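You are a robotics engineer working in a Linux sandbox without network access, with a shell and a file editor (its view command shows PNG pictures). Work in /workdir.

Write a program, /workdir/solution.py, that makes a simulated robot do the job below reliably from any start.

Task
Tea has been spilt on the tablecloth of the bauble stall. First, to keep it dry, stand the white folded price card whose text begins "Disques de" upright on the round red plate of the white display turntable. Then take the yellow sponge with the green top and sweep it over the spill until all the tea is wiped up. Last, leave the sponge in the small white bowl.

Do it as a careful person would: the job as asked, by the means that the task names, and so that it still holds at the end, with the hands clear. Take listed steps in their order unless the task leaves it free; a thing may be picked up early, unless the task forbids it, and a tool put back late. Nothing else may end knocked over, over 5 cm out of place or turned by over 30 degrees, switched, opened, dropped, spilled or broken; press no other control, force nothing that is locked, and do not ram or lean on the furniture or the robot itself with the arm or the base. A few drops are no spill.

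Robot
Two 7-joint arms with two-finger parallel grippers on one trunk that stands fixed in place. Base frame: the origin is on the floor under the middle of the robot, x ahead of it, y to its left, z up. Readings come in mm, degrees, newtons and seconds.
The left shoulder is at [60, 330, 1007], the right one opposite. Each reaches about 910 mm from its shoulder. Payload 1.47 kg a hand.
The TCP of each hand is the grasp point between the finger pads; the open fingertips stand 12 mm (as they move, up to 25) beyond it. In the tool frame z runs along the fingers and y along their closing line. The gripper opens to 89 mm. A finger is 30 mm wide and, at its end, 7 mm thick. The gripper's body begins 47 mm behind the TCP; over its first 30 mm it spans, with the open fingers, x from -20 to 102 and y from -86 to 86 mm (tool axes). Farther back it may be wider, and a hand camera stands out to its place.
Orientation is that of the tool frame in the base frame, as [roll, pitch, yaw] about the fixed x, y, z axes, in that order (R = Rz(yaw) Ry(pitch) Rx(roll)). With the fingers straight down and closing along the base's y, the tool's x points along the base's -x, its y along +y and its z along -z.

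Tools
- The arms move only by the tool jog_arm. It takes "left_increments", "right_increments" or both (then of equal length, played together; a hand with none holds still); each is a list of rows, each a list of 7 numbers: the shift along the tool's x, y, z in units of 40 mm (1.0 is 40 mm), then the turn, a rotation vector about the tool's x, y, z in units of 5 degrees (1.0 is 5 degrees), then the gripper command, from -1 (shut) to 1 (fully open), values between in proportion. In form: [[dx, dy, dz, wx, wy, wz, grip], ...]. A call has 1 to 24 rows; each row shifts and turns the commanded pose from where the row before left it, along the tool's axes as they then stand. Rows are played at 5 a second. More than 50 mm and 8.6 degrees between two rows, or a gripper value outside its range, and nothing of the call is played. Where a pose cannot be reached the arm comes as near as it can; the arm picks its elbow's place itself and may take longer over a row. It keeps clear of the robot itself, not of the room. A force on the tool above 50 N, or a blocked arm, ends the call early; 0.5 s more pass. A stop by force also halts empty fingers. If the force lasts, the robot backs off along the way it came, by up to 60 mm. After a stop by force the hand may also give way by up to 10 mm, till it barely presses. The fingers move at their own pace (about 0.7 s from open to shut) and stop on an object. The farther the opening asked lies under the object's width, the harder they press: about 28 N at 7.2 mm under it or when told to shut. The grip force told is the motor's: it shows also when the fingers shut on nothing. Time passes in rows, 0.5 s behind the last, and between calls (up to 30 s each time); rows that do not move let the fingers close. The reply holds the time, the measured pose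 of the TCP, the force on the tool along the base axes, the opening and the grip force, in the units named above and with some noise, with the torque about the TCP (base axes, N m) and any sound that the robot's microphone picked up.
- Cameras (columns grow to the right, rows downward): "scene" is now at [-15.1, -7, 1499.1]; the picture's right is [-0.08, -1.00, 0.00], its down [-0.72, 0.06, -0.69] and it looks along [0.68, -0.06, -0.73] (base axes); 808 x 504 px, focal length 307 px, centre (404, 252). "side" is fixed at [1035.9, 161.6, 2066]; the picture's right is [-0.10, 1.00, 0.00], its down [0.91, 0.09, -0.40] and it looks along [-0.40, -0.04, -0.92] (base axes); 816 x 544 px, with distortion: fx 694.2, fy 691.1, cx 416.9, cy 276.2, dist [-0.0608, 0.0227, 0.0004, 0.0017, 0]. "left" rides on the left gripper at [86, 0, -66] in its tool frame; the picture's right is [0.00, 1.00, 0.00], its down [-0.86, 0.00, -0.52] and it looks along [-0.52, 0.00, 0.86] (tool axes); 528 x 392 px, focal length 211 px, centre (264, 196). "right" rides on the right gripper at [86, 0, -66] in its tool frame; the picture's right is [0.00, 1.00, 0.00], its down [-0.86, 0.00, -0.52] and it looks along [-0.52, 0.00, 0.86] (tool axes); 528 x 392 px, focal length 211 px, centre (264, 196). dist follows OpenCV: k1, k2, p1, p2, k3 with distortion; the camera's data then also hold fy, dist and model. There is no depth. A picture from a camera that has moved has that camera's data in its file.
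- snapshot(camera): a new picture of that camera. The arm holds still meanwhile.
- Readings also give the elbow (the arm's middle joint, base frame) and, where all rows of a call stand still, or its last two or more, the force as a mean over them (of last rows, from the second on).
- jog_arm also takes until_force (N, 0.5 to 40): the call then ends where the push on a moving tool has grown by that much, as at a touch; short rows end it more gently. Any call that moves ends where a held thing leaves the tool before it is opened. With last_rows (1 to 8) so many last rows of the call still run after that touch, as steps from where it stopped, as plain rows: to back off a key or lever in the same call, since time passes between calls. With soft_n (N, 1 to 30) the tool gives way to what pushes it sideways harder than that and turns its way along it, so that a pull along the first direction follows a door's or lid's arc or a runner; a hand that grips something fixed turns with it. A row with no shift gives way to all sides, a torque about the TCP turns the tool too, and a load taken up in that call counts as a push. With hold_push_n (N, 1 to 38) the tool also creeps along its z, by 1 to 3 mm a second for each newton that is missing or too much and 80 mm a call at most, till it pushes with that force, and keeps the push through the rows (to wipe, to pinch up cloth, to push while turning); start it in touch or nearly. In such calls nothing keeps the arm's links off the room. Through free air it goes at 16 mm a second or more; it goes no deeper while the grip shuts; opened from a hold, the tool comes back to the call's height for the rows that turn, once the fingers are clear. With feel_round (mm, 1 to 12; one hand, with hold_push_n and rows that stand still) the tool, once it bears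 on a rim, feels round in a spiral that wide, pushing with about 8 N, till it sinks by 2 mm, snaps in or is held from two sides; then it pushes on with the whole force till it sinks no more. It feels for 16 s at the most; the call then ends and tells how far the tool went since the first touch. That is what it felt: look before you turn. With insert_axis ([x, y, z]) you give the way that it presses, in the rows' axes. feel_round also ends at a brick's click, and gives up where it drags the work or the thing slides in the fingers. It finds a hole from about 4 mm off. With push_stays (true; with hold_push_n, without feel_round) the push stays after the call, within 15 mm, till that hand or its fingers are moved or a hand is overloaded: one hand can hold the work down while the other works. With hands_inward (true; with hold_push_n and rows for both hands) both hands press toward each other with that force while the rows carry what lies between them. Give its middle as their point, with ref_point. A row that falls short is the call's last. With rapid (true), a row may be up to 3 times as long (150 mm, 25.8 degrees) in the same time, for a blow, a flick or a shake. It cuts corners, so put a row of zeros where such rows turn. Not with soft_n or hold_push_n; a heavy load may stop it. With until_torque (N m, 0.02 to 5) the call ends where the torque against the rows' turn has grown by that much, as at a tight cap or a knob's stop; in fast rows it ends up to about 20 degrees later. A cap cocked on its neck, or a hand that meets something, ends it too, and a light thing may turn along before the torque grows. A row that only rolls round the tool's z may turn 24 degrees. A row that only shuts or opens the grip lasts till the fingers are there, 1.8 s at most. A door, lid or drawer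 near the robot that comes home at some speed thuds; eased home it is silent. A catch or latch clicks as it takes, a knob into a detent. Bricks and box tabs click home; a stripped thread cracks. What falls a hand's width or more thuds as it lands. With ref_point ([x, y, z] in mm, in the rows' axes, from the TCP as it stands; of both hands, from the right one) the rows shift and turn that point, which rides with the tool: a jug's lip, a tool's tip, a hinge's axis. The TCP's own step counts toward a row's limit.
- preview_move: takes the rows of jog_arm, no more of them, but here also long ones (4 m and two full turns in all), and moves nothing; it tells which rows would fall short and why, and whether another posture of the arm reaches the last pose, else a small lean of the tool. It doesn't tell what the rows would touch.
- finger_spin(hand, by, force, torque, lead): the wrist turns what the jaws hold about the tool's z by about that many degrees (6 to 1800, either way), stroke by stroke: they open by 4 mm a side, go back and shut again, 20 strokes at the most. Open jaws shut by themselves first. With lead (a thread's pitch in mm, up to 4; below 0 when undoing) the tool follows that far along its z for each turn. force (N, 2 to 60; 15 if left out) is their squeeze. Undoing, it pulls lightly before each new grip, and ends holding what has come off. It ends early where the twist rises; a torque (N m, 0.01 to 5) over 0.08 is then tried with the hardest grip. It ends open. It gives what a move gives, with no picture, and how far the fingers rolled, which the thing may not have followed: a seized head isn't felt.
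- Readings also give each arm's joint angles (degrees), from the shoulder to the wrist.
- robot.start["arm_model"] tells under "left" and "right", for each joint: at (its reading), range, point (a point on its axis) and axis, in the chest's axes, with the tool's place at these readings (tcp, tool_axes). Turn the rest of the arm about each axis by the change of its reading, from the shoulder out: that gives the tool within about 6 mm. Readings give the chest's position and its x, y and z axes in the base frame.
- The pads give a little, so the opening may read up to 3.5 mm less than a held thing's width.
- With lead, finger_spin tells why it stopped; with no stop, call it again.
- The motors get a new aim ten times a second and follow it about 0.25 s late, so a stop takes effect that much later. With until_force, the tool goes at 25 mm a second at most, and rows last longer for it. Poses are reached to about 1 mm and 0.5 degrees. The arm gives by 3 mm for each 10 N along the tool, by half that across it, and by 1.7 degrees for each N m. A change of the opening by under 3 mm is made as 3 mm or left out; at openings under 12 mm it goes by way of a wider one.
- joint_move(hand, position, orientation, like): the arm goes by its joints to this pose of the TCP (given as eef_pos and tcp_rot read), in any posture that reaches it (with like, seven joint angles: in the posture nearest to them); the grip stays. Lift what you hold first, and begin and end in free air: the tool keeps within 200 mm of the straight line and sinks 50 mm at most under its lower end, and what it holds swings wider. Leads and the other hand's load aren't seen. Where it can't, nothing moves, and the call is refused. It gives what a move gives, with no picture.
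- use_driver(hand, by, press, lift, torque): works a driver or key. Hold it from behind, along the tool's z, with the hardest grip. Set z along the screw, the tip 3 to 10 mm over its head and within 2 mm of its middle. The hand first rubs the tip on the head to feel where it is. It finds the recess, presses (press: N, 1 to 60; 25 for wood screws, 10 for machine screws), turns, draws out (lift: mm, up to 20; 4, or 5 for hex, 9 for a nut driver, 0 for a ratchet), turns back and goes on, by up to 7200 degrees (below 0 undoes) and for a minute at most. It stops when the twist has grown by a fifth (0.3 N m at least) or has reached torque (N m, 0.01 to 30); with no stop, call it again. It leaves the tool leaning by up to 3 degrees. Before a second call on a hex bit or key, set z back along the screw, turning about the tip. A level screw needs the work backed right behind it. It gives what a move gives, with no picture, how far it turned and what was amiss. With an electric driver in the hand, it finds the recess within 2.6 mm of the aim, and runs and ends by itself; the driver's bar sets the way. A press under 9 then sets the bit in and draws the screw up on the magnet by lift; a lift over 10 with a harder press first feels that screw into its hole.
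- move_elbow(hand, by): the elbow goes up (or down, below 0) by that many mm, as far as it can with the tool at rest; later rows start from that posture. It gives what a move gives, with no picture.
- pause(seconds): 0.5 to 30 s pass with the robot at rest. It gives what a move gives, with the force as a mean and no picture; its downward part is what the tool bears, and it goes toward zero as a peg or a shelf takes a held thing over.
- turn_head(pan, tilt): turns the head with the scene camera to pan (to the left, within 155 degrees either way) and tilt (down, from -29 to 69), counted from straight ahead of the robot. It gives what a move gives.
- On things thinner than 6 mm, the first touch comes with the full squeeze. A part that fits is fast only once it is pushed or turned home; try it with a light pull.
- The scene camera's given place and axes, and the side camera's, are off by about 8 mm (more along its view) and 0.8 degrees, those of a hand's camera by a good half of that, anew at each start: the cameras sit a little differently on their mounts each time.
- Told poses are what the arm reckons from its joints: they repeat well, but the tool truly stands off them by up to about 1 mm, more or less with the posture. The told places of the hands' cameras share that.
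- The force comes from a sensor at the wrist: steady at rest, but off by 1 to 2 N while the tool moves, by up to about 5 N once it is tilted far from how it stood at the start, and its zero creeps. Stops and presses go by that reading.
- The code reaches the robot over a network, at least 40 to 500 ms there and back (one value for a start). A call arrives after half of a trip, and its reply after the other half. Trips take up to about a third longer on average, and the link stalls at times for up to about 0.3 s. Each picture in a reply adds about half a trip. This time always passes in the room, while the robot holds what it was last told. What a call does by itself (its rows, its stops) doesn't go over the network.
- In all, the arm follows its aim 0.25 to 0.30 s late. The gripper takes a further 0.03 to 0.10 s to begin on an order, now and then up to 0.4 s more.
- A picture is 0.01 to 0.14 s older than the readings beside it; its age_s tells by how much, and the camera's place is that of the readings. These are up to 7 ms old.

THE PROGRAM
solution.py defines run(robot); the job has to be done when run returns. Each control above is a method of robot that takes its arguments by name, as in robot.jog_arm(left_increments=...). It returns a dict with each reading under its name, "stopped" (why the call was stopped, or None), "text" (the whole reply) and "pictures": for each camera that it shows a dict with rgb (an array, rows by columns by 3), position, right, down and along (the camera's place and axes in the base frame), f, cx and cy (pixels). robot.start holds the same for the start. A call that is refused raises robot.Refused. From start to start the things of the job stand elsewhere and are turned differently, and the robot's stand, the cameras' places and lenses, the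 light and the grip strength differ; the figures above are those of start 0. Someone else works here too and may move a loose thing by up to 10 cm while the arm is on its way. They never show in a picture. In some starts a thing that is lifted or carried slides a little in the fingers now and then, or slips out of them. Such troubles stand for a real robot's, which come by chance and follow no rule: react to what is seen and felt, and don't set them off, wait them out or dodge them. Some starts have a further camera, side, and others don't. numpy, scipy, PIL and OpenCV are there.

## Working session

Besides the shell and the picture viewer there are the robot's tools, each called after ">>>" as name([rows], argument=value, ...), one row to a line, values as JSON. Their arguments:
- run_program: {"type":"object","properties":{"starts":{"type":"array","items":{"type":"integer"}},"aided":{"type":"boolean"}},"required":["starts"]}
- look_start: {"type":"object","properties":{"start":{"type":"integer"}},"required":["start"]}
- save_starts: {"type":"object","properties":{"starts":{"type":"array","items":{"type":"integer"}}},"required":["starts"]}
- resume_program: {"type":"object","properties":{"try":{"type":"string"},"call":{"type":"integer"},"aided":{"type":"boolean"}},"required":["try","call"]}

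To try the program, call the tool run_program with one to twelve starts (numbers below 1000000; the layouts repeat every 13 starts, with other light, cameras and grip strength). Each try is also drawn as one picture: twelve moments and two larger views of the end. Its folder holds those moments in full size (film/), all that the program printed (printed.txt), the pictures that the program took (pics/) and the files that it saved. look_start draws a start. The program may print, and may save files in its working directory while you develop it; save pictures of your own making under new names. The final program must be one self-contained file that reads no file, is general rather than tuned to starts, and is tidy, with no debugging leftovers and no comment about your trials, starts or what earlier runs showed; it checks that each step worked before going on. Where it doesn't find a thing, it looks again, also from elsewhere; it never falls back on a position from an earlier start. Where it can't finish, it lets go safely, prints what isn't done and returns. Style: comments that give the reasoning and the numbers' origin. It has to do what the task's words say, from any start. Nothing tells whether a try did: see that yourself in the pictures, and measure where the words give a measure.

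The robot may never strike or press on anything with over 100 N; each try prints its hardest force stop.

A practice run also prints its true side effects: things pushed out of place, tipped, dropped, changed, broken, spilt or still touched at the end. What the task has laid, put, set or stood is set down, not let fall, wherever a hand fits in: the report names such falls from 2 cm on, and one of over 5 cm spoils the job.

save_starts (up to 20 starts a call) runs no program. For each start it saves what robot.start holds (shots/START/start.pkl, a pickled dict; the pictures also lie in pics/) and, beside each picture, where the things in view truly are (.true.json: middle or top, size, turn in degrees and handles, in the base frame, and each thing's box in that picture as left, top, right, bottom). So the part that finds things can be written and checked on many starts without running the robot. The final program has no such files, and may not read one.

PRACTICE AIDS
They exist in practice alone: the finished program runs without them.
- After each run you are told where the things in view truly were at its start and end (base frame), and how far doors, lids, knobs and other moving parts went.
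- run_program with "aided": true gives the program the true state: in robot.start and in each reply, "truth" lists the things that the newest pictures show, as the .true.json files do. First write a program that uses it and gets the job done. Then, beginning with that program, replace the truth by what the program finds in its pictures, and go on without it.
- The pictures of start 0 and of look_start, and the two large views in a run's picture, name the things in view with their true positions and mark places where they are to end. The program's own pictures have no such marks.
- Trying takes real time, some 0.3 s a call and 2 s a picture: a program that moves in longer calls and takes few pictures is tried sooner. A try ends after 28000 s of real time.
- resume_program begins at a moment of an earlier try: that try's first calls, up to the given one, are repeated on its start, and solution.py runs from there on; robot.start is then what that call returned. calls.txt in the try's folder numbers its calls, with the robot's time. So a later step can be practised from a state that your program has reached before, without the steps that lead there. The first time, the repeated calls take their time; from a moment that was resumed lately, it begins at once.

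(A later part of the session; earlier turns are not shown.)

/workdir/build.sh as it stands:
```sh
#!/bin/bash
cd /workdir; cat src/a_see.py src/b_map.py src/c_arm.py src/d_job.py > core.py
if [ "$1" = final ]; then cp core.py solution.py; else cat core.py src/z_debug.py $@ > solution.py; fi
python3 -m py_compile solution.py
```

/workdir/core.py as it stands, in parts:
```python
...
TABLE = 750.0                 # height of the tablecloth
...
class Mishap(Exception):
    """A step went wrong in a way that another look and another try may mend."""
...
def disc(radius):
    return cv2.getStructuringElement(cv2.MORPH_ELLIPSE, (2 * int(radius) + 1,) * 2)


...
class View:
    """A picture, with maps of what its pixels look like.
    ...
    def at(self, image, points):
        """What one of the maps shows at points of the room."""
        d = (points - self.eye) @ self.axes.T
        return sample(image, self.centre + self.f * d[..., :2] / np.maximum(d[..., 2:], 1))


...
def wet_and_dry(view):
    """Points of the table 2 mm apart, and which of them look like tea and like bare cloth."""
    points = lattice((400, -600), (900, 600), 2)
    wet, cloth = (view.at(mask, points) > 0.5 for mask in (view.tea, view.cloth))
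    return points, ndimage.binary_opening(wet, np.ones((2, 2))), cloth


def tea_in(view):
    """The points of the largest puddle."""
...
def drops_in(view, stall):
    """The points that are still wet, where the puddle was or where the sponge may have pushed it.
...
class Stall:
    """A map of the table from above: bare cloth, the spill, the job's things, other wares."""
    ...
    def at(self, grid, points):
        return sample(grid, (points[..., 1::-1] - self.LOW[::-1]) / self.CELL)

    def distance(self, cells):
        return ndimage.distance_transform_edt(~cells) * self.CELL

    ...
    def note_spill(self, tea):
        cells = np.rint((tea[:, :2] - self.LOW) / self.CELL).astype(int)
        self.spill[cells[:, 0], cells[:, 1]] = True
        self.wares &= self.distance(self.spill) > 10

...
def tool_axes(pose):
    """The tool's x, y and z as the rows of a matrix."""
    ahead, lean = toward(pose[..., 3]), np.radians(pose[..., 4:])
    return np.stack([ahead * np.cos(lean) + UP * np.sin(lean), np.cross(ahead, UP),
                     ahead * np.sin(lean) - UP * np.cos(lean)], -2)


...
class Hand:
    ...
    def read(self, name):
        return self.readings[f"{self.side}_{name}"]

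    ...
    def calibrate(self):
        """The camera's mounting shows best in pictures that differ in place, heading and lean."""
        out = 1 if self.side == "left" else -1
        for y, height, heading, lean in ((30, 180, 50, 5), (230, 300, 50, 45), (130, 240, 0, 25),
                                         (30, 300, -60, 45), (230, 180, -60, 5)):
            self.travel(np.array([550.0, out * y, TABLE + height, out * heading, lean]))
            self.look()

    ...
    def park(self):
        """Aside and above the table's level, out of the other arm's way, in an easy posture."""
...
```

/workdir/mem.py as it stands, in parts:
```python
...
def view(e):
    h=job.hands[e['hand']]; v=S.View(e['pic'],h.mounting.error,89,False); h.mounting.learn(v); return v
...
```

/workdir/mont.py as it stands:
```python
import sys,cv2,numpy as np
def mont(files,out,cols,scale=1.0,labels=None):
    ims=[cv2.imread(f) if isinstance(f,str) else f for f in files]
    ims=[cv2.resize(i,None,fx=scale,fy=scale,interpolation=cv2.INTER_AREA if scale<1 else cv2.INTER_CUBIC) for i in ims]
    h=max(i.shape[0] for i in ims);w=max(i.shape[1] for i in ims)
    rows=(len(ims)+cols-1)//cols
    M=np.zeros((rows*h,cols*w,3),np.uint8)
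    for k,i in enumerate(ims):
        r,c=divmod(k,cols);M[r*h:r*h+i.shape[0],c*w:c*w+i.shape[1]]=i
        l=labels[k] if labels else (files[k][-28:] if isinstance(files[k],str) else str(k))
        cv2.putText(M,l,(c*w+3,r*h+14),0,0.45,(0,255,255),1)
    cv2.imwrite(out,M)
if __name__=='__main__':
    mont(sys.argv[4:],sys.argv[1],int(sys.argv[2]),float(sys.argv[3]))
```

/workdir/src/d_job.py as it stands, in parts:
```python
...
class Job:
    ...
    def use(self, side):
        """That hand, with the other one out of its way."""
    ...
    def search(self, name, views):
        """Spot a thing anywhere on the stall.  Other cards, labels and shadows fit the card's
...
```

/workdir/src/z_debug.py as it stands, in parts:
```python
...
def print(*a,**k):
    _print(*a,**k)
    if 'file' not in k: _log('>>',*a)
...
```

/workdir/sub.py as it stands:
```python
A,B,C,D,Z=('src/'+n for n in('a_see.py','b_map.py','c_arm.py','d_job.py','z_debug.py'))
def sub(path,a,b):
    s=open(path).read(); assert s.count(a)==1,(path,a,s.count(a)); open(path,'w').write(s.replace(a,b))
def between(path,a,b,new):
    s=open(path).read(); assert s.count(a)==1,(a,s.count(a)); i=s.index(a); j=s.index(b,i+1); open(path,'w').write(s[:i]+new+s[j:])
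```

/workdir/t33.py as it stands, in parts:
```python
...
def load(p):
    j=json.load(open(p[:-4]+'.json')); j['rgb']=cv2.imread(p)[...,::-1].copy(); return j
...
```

View /workdir/view/m1.png

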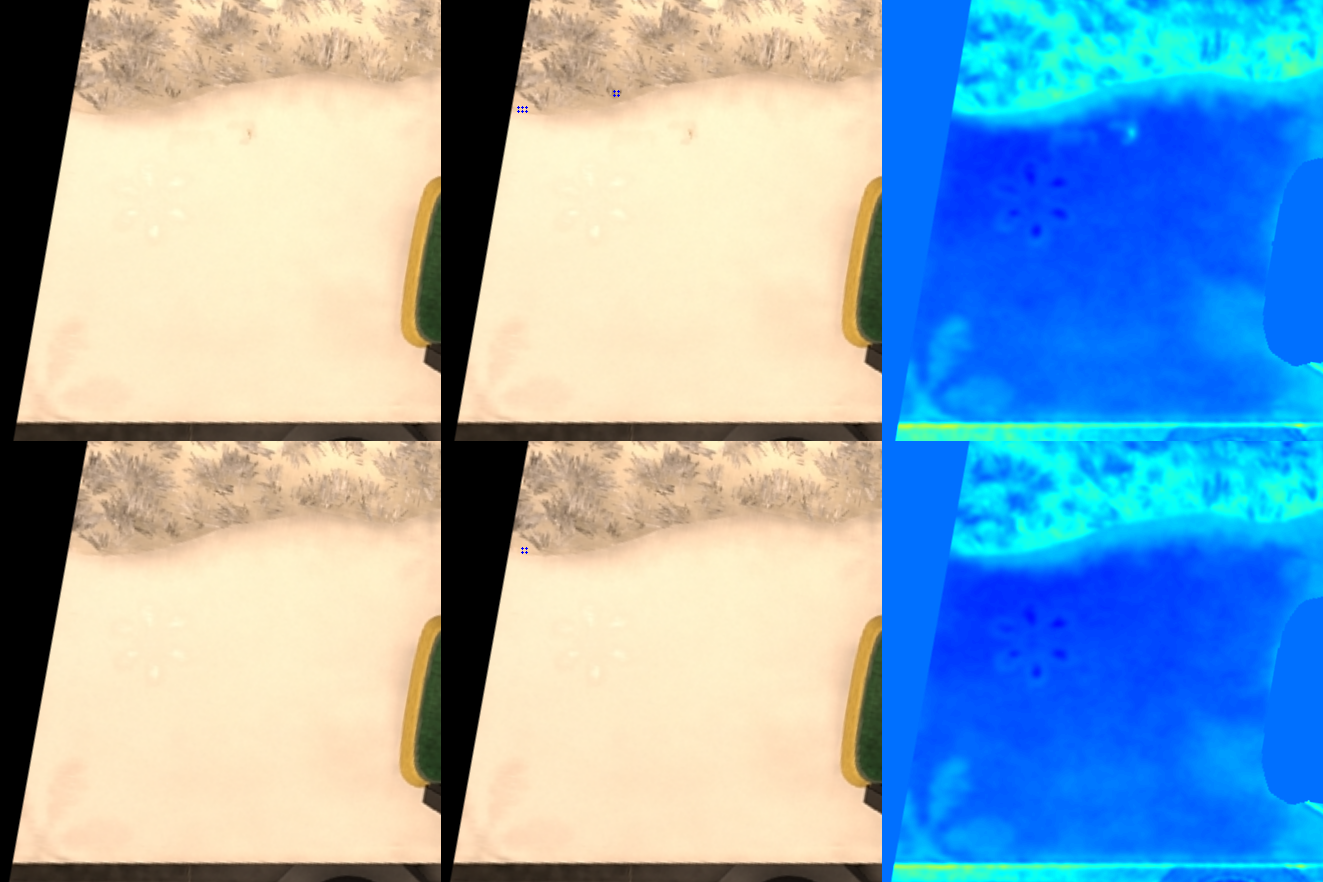

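```bash
cd /workdir && export OMP_NUM_THREADS=1 OPENBLAS_NUM_THREADS=1; cp core.py core_old.py; python3 - <<'E'
from sub import *
between(B,'''    A drop is pale: 0.15''','''    return points[ndimage.binary_opening(drops''','''    A drop is pale: 0.15 more yellow than the cloth, which varies by 0.03.  The blanket is 0.08 more
    yellow, or more if the cloth is overexposed, so a drop that isn't ringed by cloth must stand out
    from the blanket as well.
    """
    points, wet, cloth = wet_and_dry(view)
    away = stall.distance(stall.spill)
    near, blanket = (stall.at(cells, points) > 0.5 for cells in (
        (away < 45) & (stall.inland > 5), (away < 70) & (stall.distance(~stall.wares) > 10)))
    if not (near & cloth).any():
        raise Mishap("the picture doesn't show the wiped cloth")
    ringed = ndimage.binary_fill_holes(ndimage.binary_closing(cloth | wet, disc(3)))
    yellow = view.at(view.yellow, points)
    yellow -= np.median(yellow[near & cloth])
    fleece = np.percentile(np.append(yellow[blanket], 0), 75)
    least = np.where(ndimage.binary_erosion(ringed, disc(1)), 0.06, max(fleece + 0.05, 0.11))
    drops = near & (yellow > least)
''')
E
./build.sh; cat > t34.py <<'E'
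import sys,re,glob,json,pickle,cv2,numpy as np,core as S,core_old as O
def stall(V):
    st=S.Stall(V); tea=max((S.tea_in(v) for v in V),key=len); st.note_spill(tea); return st
def fle(v,st):
    points,wet,cloth=S.wet_and_dry(v); away=st.distance(st.spill)
    near,bl=(st.at(c,points)>0.5 for c in((away<45)&(st.inland>5),(away<70)&(st.distance(~st.wares)>10)))
    y=v.at(v.yellow,points); y-=np.median(y[near&cloth]); return np.percentile(y[bl],[75,99]).round(2)
for d in sorted(glob.glob('runs/*')):
    if d[5:8]<'030': continue
    try: L=pickle.load(open(d+'/log.pkl','rb')); T=open(d+'/moves.txt').read()
    except Exception: continue
    ms=list(re.finditer(r'pic (\d+) .*\n.*\n>> tea left (\d+)',T))
    if not ms or len(L)<15: continue
    st=stall([S.View(e['pic'],e['mount'],89,False) for e in L[10:14]])
    o=[]
    for i in sorted({int(m[1]) for m in ms}):
        v=S.View(L[i]['pic'],L[i]['mount'],47,True); o.append(f"{len(O.drops_in(v,st))}>{len(S.drops_in(v,st))}")
    print(d[5:8]+'_'+d[14:],*o,*fle(v,st),end=' | ',flush=True)
E
python3 t34.py; echo; python3 t33.py
```

```text
030_29 0>0 0.05 0.08 | 030_30 0>0 0.03 0.05 | 030_31 0>0 0.04 0.07 | 030_32 0>0 0.04 0.07 | 030_33 0>0 0.04 0.06 | 030_34 0>0 0.05 0.07 | 031_35 0>0 0.01 0.05 | 031_37 37>37 0.03 0.07 | 031_38 21>21 0.04 0.06 | 031_39 0>0 0.01 0.05 | 031_40 0>0 0.03 0.05 | 031_41 17>17 0.04 0.06 | 031_49 0>0 0.03 0.06 | 033_37 0>0 0.03 0.07 | 033_38 0>0 0.05 0.07 | 033_41 0>0 0.04 0.06 | 034_35 27>27 0>0 0.01 0.05 | 034_39 156>156 0>0 0.02 0.05 | 034_41 18>18 0>0 0.04 0.07 | 035_52 90>90 7>7 0.02 0.05 | 035_53 0>0 0>0 0.02 0.05 | 035_54 0>0 0>0 0.05 0.07 | 035_55 23>23 0>0 0.04 0.06 | 035_56 0>0 0>0 0.04 0.07 | 035_57 11>11 0>0 0.03 0.06 | 036_52 10>10 0>0 0.02 0.05 | 036_58 0>0 0>0 0.03 0.07 | 036_60 43>43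 0>0 0.04 0.06 | 038_59 125>125 0>0 0.04 0.06 | 038_61 6>6 0>0 0.02 0.05 | 038_62 0>0 0>0 0.03 0.06 | 038_63 0>0 0>0 0.03 0.06 | 038_64 0>0 0>0 0.05 0.07 | 038_65 0>0 0>0 0.02 0.05 | 041_102 0>0 0>0 0.03 0.07 | 041_105 0>0 0>0 0.03 0.05 | 041_107 0>0 0>0 0.04 0.06 | 041_109 0>0 0>0 0.03 0.06 | 041_111 13>13 0>0 0.05 0.07 | 042_68 72>72 0>0 0.04 0.05 | 042_70 128>128 0>0 0.04 0.06 | 042_81 0>0 0>0 0.04 0.06 | 042_83 24>24 0>0 0.04 0.06 | 042_94 0>0 0>0 0.04 0.06 | 042_96 0>0 0>0 0.04 0.07 | 
153 6 [689. -60.] [688. -62.] [690. -58.] spill [ 633.56184211 -129.46447368  750.        ] cloth rgb [254.67671 243.55588 205.3123 ]
185 4 [689. -61.] [688. -62.] [690. -60.] spill [ 633.56184211 -129.46447368  750.        ] cloth rgb [254.68875 238.12718 200.873  ]
```

```bash
cd /workdir && export OMP_NUM_THREADS=1 OPENBLAS_NUM_THREADS=1; python3 - <<'E'
from sub import *
sub(B,"np.percentile(np.append(yellow[blanket], 0), 75)","np.percentile(np.append(yellow[blanket], 0), 99)")
sub(B,"max(fleece + 0.05, 0.11)","max(fleece + 0.04, 0.11)")
E
./build.sh; python3 t33.py; python3 t34.py | tr '|' '\n' | python3 -c "
import sys,re
d=[l for l in sys.stdin if any(a!=b for a,b in re.findall(r'(\d+)>(\d+)',l))]; print('changed:',d)"
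echo; echo "joint moves: before -> after"; python3 - <<'E'
import glob,re,collections,numpy as np
rows=[]
for d in sorted(glob.glob('runs/0[34]*/moves.txt')):
    L=open(d).read().split('\n'); last={}
    for l in L:
        m=re.search(r't([\d.]+) ([lr]) \d+ .* q \[([^\]]*)\]',l)
        if m: last[m[2]]=(float(m[1]),eval(m[3]))
        m=re.search(r'(\d+) t([\d.]+) joint_move (\w+) \[([^\]]*)\]',l)
        if m and m[3][0] in last: rows.append((d[5:-10],int(m[1]),m[3][0],last[m[3][0]][1],[int(x) for x in eval(m[4])],round(float(m[2])-last[m[3][0]][0],1)))
print(len(rows))
for r in rows:
    if r[1]<25 and r[0][:3] in('038','041','042'): print(*r)
E
```

```text
153 6 [689. -60.] [688. -62.] [690. -58.] spill [ 633.56184211 -129.46447368  750.        ] cloth rgb [254.67671 243.55588 205.3123 ]
185 4 [689. -61.] [688. -62.] [690. -60.] spill [ 633.56184211 -129.46447368  750.        ] cloth rgb [254.68875 238.12718 200.873  ]
changed: [' 041_111 13>12 0>0 0.05 0.07 \n']

joint moves: before -> after
393
038_start59 4 l (-10, -15, -17, 121, -4, 73, -5) [-7, -15, -20, 121, -5, 73, -4] 1.0
038_start59 18 r (26, -22, -48, 120, -17, 75, 5) [-4, -16, -22, 121, -6, 73, -4] 1.6
038_start61 4 l (-10, -15, -17, 121, -4, 73, -5) [-6, -15, -20, 121, -5, 73, -5] 1.1
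038_start61 18 r (116, 16, -149, 121, 8, 73, -17) [-4, -16, -22, 121, -6, 73, -4] 3.5
038_start62 5 l (-32, -14, 2, 121, 0, 73, -10) [-5, -15, -21, 121, -5, 73, -4] 1.4
038_start62 19 r (117, 16, -150, 121, 8, 73, -17) [-4, -15, -22, 121, -6, 73, -4] 3.3
038_start63 4 l (-11, -15, -15, 121, -4, 73, -6) [-5, -15, -21, 121, -6, 73, -4] 1.1
038_start63 18 r (92, 23, -131, 120, 18, 76, -25) [-4, -15, -22, 121, -6, 73, -4] 3.1
038_start64 4 l (13, -18, -38, 121, -11, 74, 0) [-4, -16, -22, 121, -6, 73, -4] 1.6
038_start64 18 r (114, 17, -148, 121, 9, 74, -18) [-4, -16, -22, 121, -6, 73, -4] 3.7
038_start65 4 l (18, -20, -41, 121, -13, 74, 2) [-5, -15, -21, 121, -6, 73, -4] 1.5
038_start65 18 r (114, 17, -148, 121, 9, 73, -18) [-4, -15, -22, 121, -6, 73, -4] 3.5
041_start102 5 l (-41, -14, 10, 122, 3, 72, -12) [-5, -16, -21, 121, -6, 73, -4] 1.7
041_start102 19 r (117, 17, -150, 121, 8, 73, -17) [-4, -16, -22, 121, -6, 73, -4] 3.6
041_start105 4 l (-1, -16, -24, 122, -7, 72, -3) [-4, -15, -22, 121, -6, 73, -4] 0.9
041_start105 18 r (37, -29, -54, 120, -24, 78, 11) [-4, -15, -22, 121, -6, 73, -4] 1.6
041_start107 4 l (30, -24, -50, 120, -19, 76, 7) [-4, -15, -22, 121, -6, 73, -4] 1.7
041_start107 18 r (62, -55, -61, 117, -46, 95, 30) [-4, -15, -22, 121, -6, 73, -4] 2.4
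041_start109 4 l (-8, -15, -18, 121, -4, 73, -5) [-5, -15, -21, 121, -6, 73, -4] 1.0
041_start109 17 r (-13, -14, -14, 121, -3, 73, -6) [-6, -15, -20, 121, -5, 73, -4] 1.2
041_start111 4 l (-12, -15, -15, 121, -4, 73, -5) [-4, -15, -22, 121, -6, 73, -4] 1.1
041_start111 18 r (46, -36, -59, 119, -30, 81, 16) [-4, -15, -22, 121, -6, 73, -4] 2.1
042_start68 5 l (-33, -14, 2, 121, 1, 72, -11) [-4, -15, -21, 121, -6, 73, -4] 1.5
042_start68 19 r (60, -54, -61, 118, -45, 93, 30) [-5, -15, -21, 121, -6, 73, -4] 2.3
042_start70 5 l (-33, -14, 2, 121, 1, 72, -10) [-4, -16, -22, 121, -6, 73, -4] 1.4
042_start70 18 r (-13, -14, -14, 121, -3, 73, -6) [-4, -15, -22, 121, -6, 73, -4] 1.8
042_start81 4 l (-12, -15, -15, 121, -4, 73, -6) [-5, -15, -21, 121, -6, 73, -4] 1.2
042_start81 18 r (116, 16, -150, 121, 8, 73, -17) [-4, -15, -22, 121, -6, 73, -4] 3.6
042_start83 4 l (-9, -15, -17, 121, -4, 73, -5) [-4, -15, -22, 121, -6, 73, -4] 1.0
042_start83 17 r (-6, -15, -20, 121, -5, 73, -4) [-6, -15, -20, 121, -5, 73, -5] 1.1
042_start94 4 l (-14, -14, -13, 121, -3, 73, -6) [-4, -16, -22, 121, -6, 73, -4] 1.1
042_start94 18 r (116, 17, -150, 121, 8, 73, -17) [-4, -15, -22, 121, -6, 73, -4] 3.4
042_start96 4 l (-9, -15, -18, 121, -5, 73, -5) [-5, -15, -21, 121, -6, 73, -4] 0.8
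042_start96 18 r (61, -55, -61, 118, -46, 94, 30) [-4, -15, -22, 121, -6, 73, -4] 2.0
```

Create /workdir/exp_park.py:
```python

def _exp(robot):
    job=Job(robot)
    print('start',{s:(h.read('eef_pos'),h.read('joint angles')) for s,h in job.hands.items()})
    print({s:[(j['at'],j['range']) for j in robot.start['arm_model'][s]['joints']] if 'joints' in robot.start['arm_model'][s] else list(robot.start['arm_model'][s]) for s in ('right',)})
    job.use('right').calibrate()
    h=job.hands['right']
    try: h.park()
    except robot.Refused as e: print('refused',e,h.read('eef_pos'),h.read('joint angles'))
    rest=np.array([410.0,-530.0,TABLE+280,-20.0,0.0]); ori=Rotation.from_matrix(tool_axes(rest).T).as_euler("xyz", True).tolist()
    for kw in (dict(like=[0,-17,-20,120,0,75,0]),dict(like=[0,-17,-20,120,0,75,0]),dict(like=[30,-17,-20,120,0,75,0]),{}):
        try:
            r=robot.joint_move(hand='right',position=rest[:3].tolist(),orientation=ori,**kw); print(kw,r['right_joint angles'])
        except robot.Refused as e: print(kw,'refused',e)
_run=_exp
```

```text
New file created successfully at /workdir/exp_park.py
```

```bash
cd /workdir && ./build.sh exp_park.py && echo ok
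```

```text
ok
```

>>> run_program(starts=[207], aided=true)

```text
start 207: the program ran to its end; ended at 39 s after 22 calls; force stops 0; side effects: sponge was laid on the spill, not wiped over it; picture: runs/044_start207/film.png
truly, at the start (base frame, mm): christmas disc price card middle [511.0, -295.0, 787.0], turned 92.0 degrees; turntable top [565.0, 547.0, 796.0], turned -152.0 degrees; sponge middle [500.0, 33.0, 766.0]; weighing bowl middle [485.0, 305.0, 774.0], turned 176.0 degrees; bauble middle [691.0, -96.0, 814.0], turned -27.0 degrees; bauble cap middle [707.0, -65.0, 823.0], turned -27.0 degrees; bauble middle [720.0, -203.0, 787.0], turned -32.0 degrees; acrylic disc middle [594.0, -337.0, 751.0], turned -52.0 degrees; bauble cap middle [738.0, -173.0, 794.0], turned -32.0 degrees; bauble middle [699.0, 20.0, 786.0], turned -25.0 degrees; bauble cap middle [723.0, -243.0, 797.0], turned -33.0 degrees; bauble middle [703.0, -273.0, 790.0], turned -33.0 degrees; acrylic disc middle [517.0, -403.0, 751.0], turned -60.0 degrees; bauble cap middle [714.0, 51.0, 795.0], turned -25.0 degrees; bauble cap middle [726.0, -323.0, 795.0], turned -36.0 degrees; bauble middle [792.0, -95.0, 801.0], turned -32.0 degrees
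truly, at the end (base frame, mm): christmas disc price card middle [511.0, -295.0, 787.0], turned 92.0 degrees; turntable top [565.0, 547.0, 796.0], turned -152.0 degrees; sponge middle [500.0, 33.0, 766.0]; weighing bowl middle [485.0, 305.0, 774.0], turned 176.0 degrees; turntable plate middle [565.0, 547.0, 792.0], turned to 0.0 degrees (shut 0.0, open 360.0); bauble cap middle [593.0, -629.0, 830.0], turned -56.0 degrees; wooden peg middle [413.0, -463.0, 746.0], turned -90.0 degrees; eighteen euro price card middle [485.0, -598.0, 753.0], turned -86.0 degrees; display turntable middle [565.0, 547.0, 768.0], turned -152.0 degrees; bauble middle [579.0, -622.0, 797.0], turned -56.0 degrees; turntable switch middle [533.0, 622.0, 767.0], slid to 0.0 (shut 0.0, open 14.0); acrylic disc middle [550.0, -506.0, 751.0], turned -70.0 degrees; acrylic disc middle [517.0, -403.0, 751.0], turned -60.0 degrees; speckled card stand middle [589.0, -610.0, 761.0], turned -89.0 degrees; bauble cap middle [592.0, -745.0, 831.0], turned -64.0 degrees; bauble cap middle [699.0, -581.0, 831.0], turned -60.0 degrees
truly, parts that move: turntable plate turns from 0 (shut) to 360 (open) degrees: 0 at the start, 0 to 0 on the way, 0 at the end; turntable switch slides from 0 (shut) to 14 (open) mm: 0 at the start, 0 to 0 on the way, 0 at the end
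start {'right': ([445.6, -125.4, 976.6], [37.5, -6.7, -9.2, 122.6, -1.2, 64.0, -151.1]), 'left': ([401.9, 229.8, 1066.2], [82.9, -41.1, -46.8, 122.0, -28.6, 89.0, -135.1])}
{'right': ['at', 'range', 'point', 'axis', 'slides', 'tcp', 'tool_axes']}
{'like': [0, -17, -20, 120, 0, 75, 0]} [-4.6, -15.8, -22.4, 121.6, -6.0, 73.3, -4.4]
{'like': [0, -17, -20, 120, 0, 75, 0]} [-4.6, -15.8, -22.4, 121.6, -6.0, 73.3, -4.4]
{'like': [30, -17, -20, 120, 0, 75, 0]} [12.9, -19.1, -37.0, 121.7, -12.0, 73.9, 0.8]
{} [12.8, -19.1, -36.9, 121.7, -12.0, 73.9, 0.8]
```

```bash
cd /workdir && wc -l src/*.py && cat build.sh && cat src/c_arm.py
```

```text
  431 src/a_see.py
  163 src/b_map.py
  218 src/c_arm.py
  663 src/d_job.py
   65 src/z_debug.py
 1540 total
#!/bin/bash
cd /workdir; cat src/a_see.py src/b_map.py src/c_arm.py src/d_job.py > core.py
if [ "$1" = final ]; then cp core.py solution.py; else cat core.py src/z_debug.py $@ > solution.py; fi
python3 -m py_compile solution.py


# ---------------------------------------------------------------------------------------- arms

SHOULDER = {"left": np.array([60.0, 330.0, 1007.0]), "right": np.array([60.0, -330.0, 1007.0])}
CLEAR = TABLE + 165   # at this height of the TCP the fingertips pass over the card on the plate


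def pose_at(point, heading, lean):
    """Poses from points, headings and leans that broadcast against each other."""
    return np.stack(np.broadcast_arrays(*np.moveaxis(point, -1, 0), heading, lean), -1)


def tool_axes(pose):
    """The tool's x, y and z as the rows of a matrix."""
    ahead, lean = toward(pose[..., 3]), np.radians(pose[..., 4:])
    return np.stack([ahead * np.cos(lean) + UP * np.sin(lean), np.cross(ahead, UP),
                     ahead * np.sin(lean) - UP * np.cos(lean)], -2)


def bearing(side, point):
    out = point[..., :3] - SHOULDER[side]
    return np.degrees(np.arctan2(out[..., 1], out[..., 0]))


def viewing(side, point, eye):
    """The easiest pose that has the camera at the eye or not far above it: (cost, pose).  If there
    is none in reach, the camera stays nearer to the shoulder.

    The camera is set 31 degrees toward the fingers; the point comes to lie 11 degrees from the
    picture's middle, on the side that they don't hide.
    """
    turns, ups, backs = np.mgrid[-75:76:25, 0:121:30, 0:301:60].reshape(3, -1)
    headings = bearing(side, point) + turns
    eyes = eye + ups[:, None] * UP - backs[:, None] * toward(bearing(side, point))
    tilts = np.degrees(np.arctan2(((point - eyes) * toward(headings)).sum(1), eyes[:, 2] - point[2]))
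    poses = pose_at(eyes, headings, np.maximum(31 + tilts - 11, 0))
    poses[:, :3] -= CAMERA_PLACE @ tool_axes(poses)
    costs = strain(side, poses) + abs(turns) / 100 + ups / 60 + backs / 10
    return costs.min(), poses[costs.argmin()]


def strain(side, pose):
    """How hard a pose is for the arm: 0 at ease, 1 near a limit, infinite beyond it.

    By the arm model the wrist joint lies 247 mm behind the TCP and 76 mm to the shoulder's side
    of the tool's axis, and 220 to 649 mm from the shoulder.  The last joint ends where the
    camera faces the shoulder; the elbow's swing shifts that by up to 40 degrees.
    """
    fingers = tool_axes(pose)[..., 2, :]
    wrist = pose[..., :3] - 247 * fingers - SHOULDER[side]
    along = (wrist * fingers).sum(-1)
    reach = np.hypot(along, np.linalg.norm(np.cross(wrist, fingers), axis=-1) - 76)
    twist = abs(wrap(pose[..., 3] - bearing(side, pose)))
    lean = abs(pose[..., 4])
    cost = (np.maximum(reach - 560, 0) / 70) ** 2 + (twist / 130) ** 2 + (lean / 60) ** 2
    return np.where((reach > 235) & (reach < 632) & (twist + lean < 125), cost, np.inf)


def flipping(side, pose):
    """The cost of a grip in which turning the hand may bend the wrist through to its other side,
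    where the arm reaches less far.  By the arm model the wrist is straight at a lean of a degree
    for each 8 mm that the hand is more than 280 mm out; the cost begins 9 degrees before that."""
    return np.maximum(pose[..., 4] + 9 - (apart(pose, SHOULDER[side]) - 280) / 8, 0) / 5


def clash(stall, heights, pose, opening):
    """By how many millimetres the hand, at its worst point, would dip into things on the map."""
    finger = opening / 2 + 7
    hull = np.array([(x, s * y, z) for s in (1, -1) for x, y, z in (
        (15, finger, 20), (-15, finger, 20), (15, finger + 15, -12), (-15, finger + 15, -12),
        (20, 86, -47), (-20, 86, -47), (-20, 25, -47), (60, 45, -47), (102, 25, -47),
        (-45, 25, -120), (-45, 25, -170))])
    points = pose[..., None, :3] + hull @ tool_axes(pose)
    under = stall.at(heights, points)
    return np.where(under > 1, under + TABLE + 5 - points[..., 2], 0).max(-1).clip(0)


class Hand:
    """One arm, moved through poses."""

    def __init__(self, robot, side):
        self.robot, self.side = robot, side
        self.readings = robot.start
        self.opening = 89.0
        self.level = 0.0   # the lean at which what it holds is level
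        self.mounting = Mounting()

    def read(self, name):
        return self.readings[f"{self.side}_{name}"]

    def rotation(self):
        return Rotation.from_euler("xyz", self.read("tcp_rot"), degrees=True).as_matrix()

    def pose(self):
        """The measured pose.  The last joint tells on which turn the heading is, so that going
        straight from one heading to another never leads through that joint's stop."""
        point, (_, across, fingers) = np.array(self.read("eef_pos")), self.rotation().T
        heading = np.degrees(np.arctan2(across[0], -across[1]))
        lean = np.degrees(np.arctan2(fingers @ toward(heading), -fingers[2]))
        last_joint = self.read("joint angles")[6] * (1 if self.side == "left" else -1)
        roughly = bearing(self.side, point) + last_joint
        return pose_at(point, roughly + wrap(heading - roughly), lean)

    def play(self, rows, **options):
        self.readings = self.robot.jog_arm(**{f"{self.side}_increments": rows}, **options)
        return self.readings["stopped"]

    def row(self, shift=(0, 0, 0), turn=(0, 0, 0)):
        return [*np.divide(shift, 40).tolist(), *np.divide(turn, 5).tolist(), self.opening / 44.5 - 1]

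    def follow(self, poses, step=40.0, sideways=40.0, mend=True, **options):
        """Go through the poses.  A row is at most 7 degrees and step mm, or sideways mm along the
        fingers' closing line.  Returns why the hand stopped, if it did."""
        poses = np.vstack([self.pose(), poses])
        poses[1:, 3] = wrap(poses[1:, 3])
        legs = np.diff(poses, axis=0)
        length = np.max([np.linalg.norm(legs[:, :3], axis=1) / step,
                         abs((legs[:, :3] * toward(poses[1:, 3] + 90)).sum(1)) / sideways,
                         np.linalg.norm(legs[:, 3:], axis=1) / 7], 0)
        marks = np.append(0, np.cumsum(length + 1e-6))
        stops = np.linspace(0, marks[-1], int(np.ceil(marks[-1])) + 1)[1:]
        targets = np.stack([np.interp(stops, marks, column) for column in poses.T], 1)
        for first in range(0, len(targets), 24):
            point, axes, rows = np.array(self.read("eef_pos")), self.rotation().T, []
            for target in targets[first:first + 24]:
                turn = Rotation.from_matrix(axes @ tool_axes(target).T).as_rotvec(degrees=True)
                rows.append(self.row(axes @ (target[:3] - point), turn))
                point, axes = target[:3], tool_axes(target)
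            stopped = self.play(rows, **options)
            if stopped:
                return stopped
            miss = self.pose() - target
            if np.linalg.norm(miss[:3]) > 8 or abs(wrap(miss[3:])).max() > 5:
                # Rows count from the commanded pose, which a push leaves off the measured one.
                if mend and np.linalg.norm(self.read("force")) < 5:
                    rest = targets[first + len(rows) - 1:]
                    return self.follow(rest, step, sideways, False, **options)
                raise Mishap(f"the {self.side} arm fell short")
        return None

    def go(self, poses, **options):
        stopped = self.follow(poses, **options)
        if stopped:
            raise Mishap(stopped)

    def shift(self, by, **options):
        return self.follow([self.pose() + np.append(by, (0, 0))], **options)

    def travel(self, pose):
        """With an empty hand: up, across above everything, and down."""
        start = self.pose()
        if apart(start, pose) < 25 and abs(start - pose)[3:].max() < 25:
            return self.go([pose])
        over = [np.array([*p[:2], max(p[2], CLEAR), *p[3:]]) for p in (start, pose)]
        if over[0][2] > start[2] + 3:
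            self.go(over[:1])
        return self.go([over[1], pose])

    def grip(self, opening, steps=0):
        """Three still rows give the fingers the 0.7 s that they need.  At their own pace they
        strike hard enough to crease a card, so its last stretch is made in their smallest steps."""
        rows = []
        for left in range(steps, -1, -1):
            self.opening = min(opening + 3.1 * left, 89.0)
            rows += [self.row()] * 2
        self.play(rows + [self.row()])

    def holds(self):
        """Holding takes 4 to 7 N.  A thing that slides makes the grip slack for an instant."""
        if self.opening > 50:
            return False
        if self.read("grasp_force") < 1.2:
            self.readings = self.robot.pause(seconds=0.7)
        return self.read("grasp_force") > 1.2

    def look(self):
        picture = self.robot.snapshot(camera=self.side)["pictures"][self.side]
        full = self.holds()
        view = View(picture, self.mounting.error, self.read("opening"), full)
        if not full:
            self.mounting.learn(view)
        return view

    def calibrate(self):
        """The camera's mounting shows best in pictures that differ in place, heading and lean."""
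        out = 1 if self.side == "left" else -1
        for y, height, heading, lean in ((30, 180, 50, 5), (230, 300, 50, 45), (130, 240, 0, 25),
                                         (30, 300, -60, 45), (230, 180, -60, 5)):
            self.travel(np.array([550.0, out * y, TABLE + height, out * heading, lean]))
            self.look()

    def look_at(self, point, eye):
        self.travel(viewing(self.side, point, eye)[1])
        return self.look()

    def look_down(self, point, height):
        """A picture from that height over the cloth, with the camera pointing straight down."""
        eye = np.append(point[:2], TABLE + height) - 0.2 * height * toward(bearing(self.side, point))
        return self.look_at(np.append(point[:2], TABLE), eye)

    def wound_up(self):
        """The elbow wanders from move to move, and takes joints 1, 3 and 5 toward their stops;
        so does a wrist that has bent through to its other side."""
        joints = self.read("joint angles")
        return np.abs(joints[:5:2]).max() > 115 or joints[5] < -15

    def park(self):
        """Aside and above the table's level, out of the other arm's way, in an easy posture."""
        out = 1 if self.side == "left" else -1
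        rest = np.array([410.0, out * 530.0, TABLE + 280, out * 20.0, 0.0])
        if abs(self.pose() - rest).max() > 10:
            with suppress(Mishap):   # a joint at its stop: the move by joints below gets it there
                self.shift((rest[2] - self.pose()[2]) * UP)
                self.go([rest])
            self.readings = self.robot.joint_move(
                hand=self.side, position=rest[:3].tolist(), like=[0, -17, -20, 120, 0, 75, 0],
                orientation=Rotation.from_matrix(tool_axes(rest).T).as_euler("xyz", True).tolist())
```

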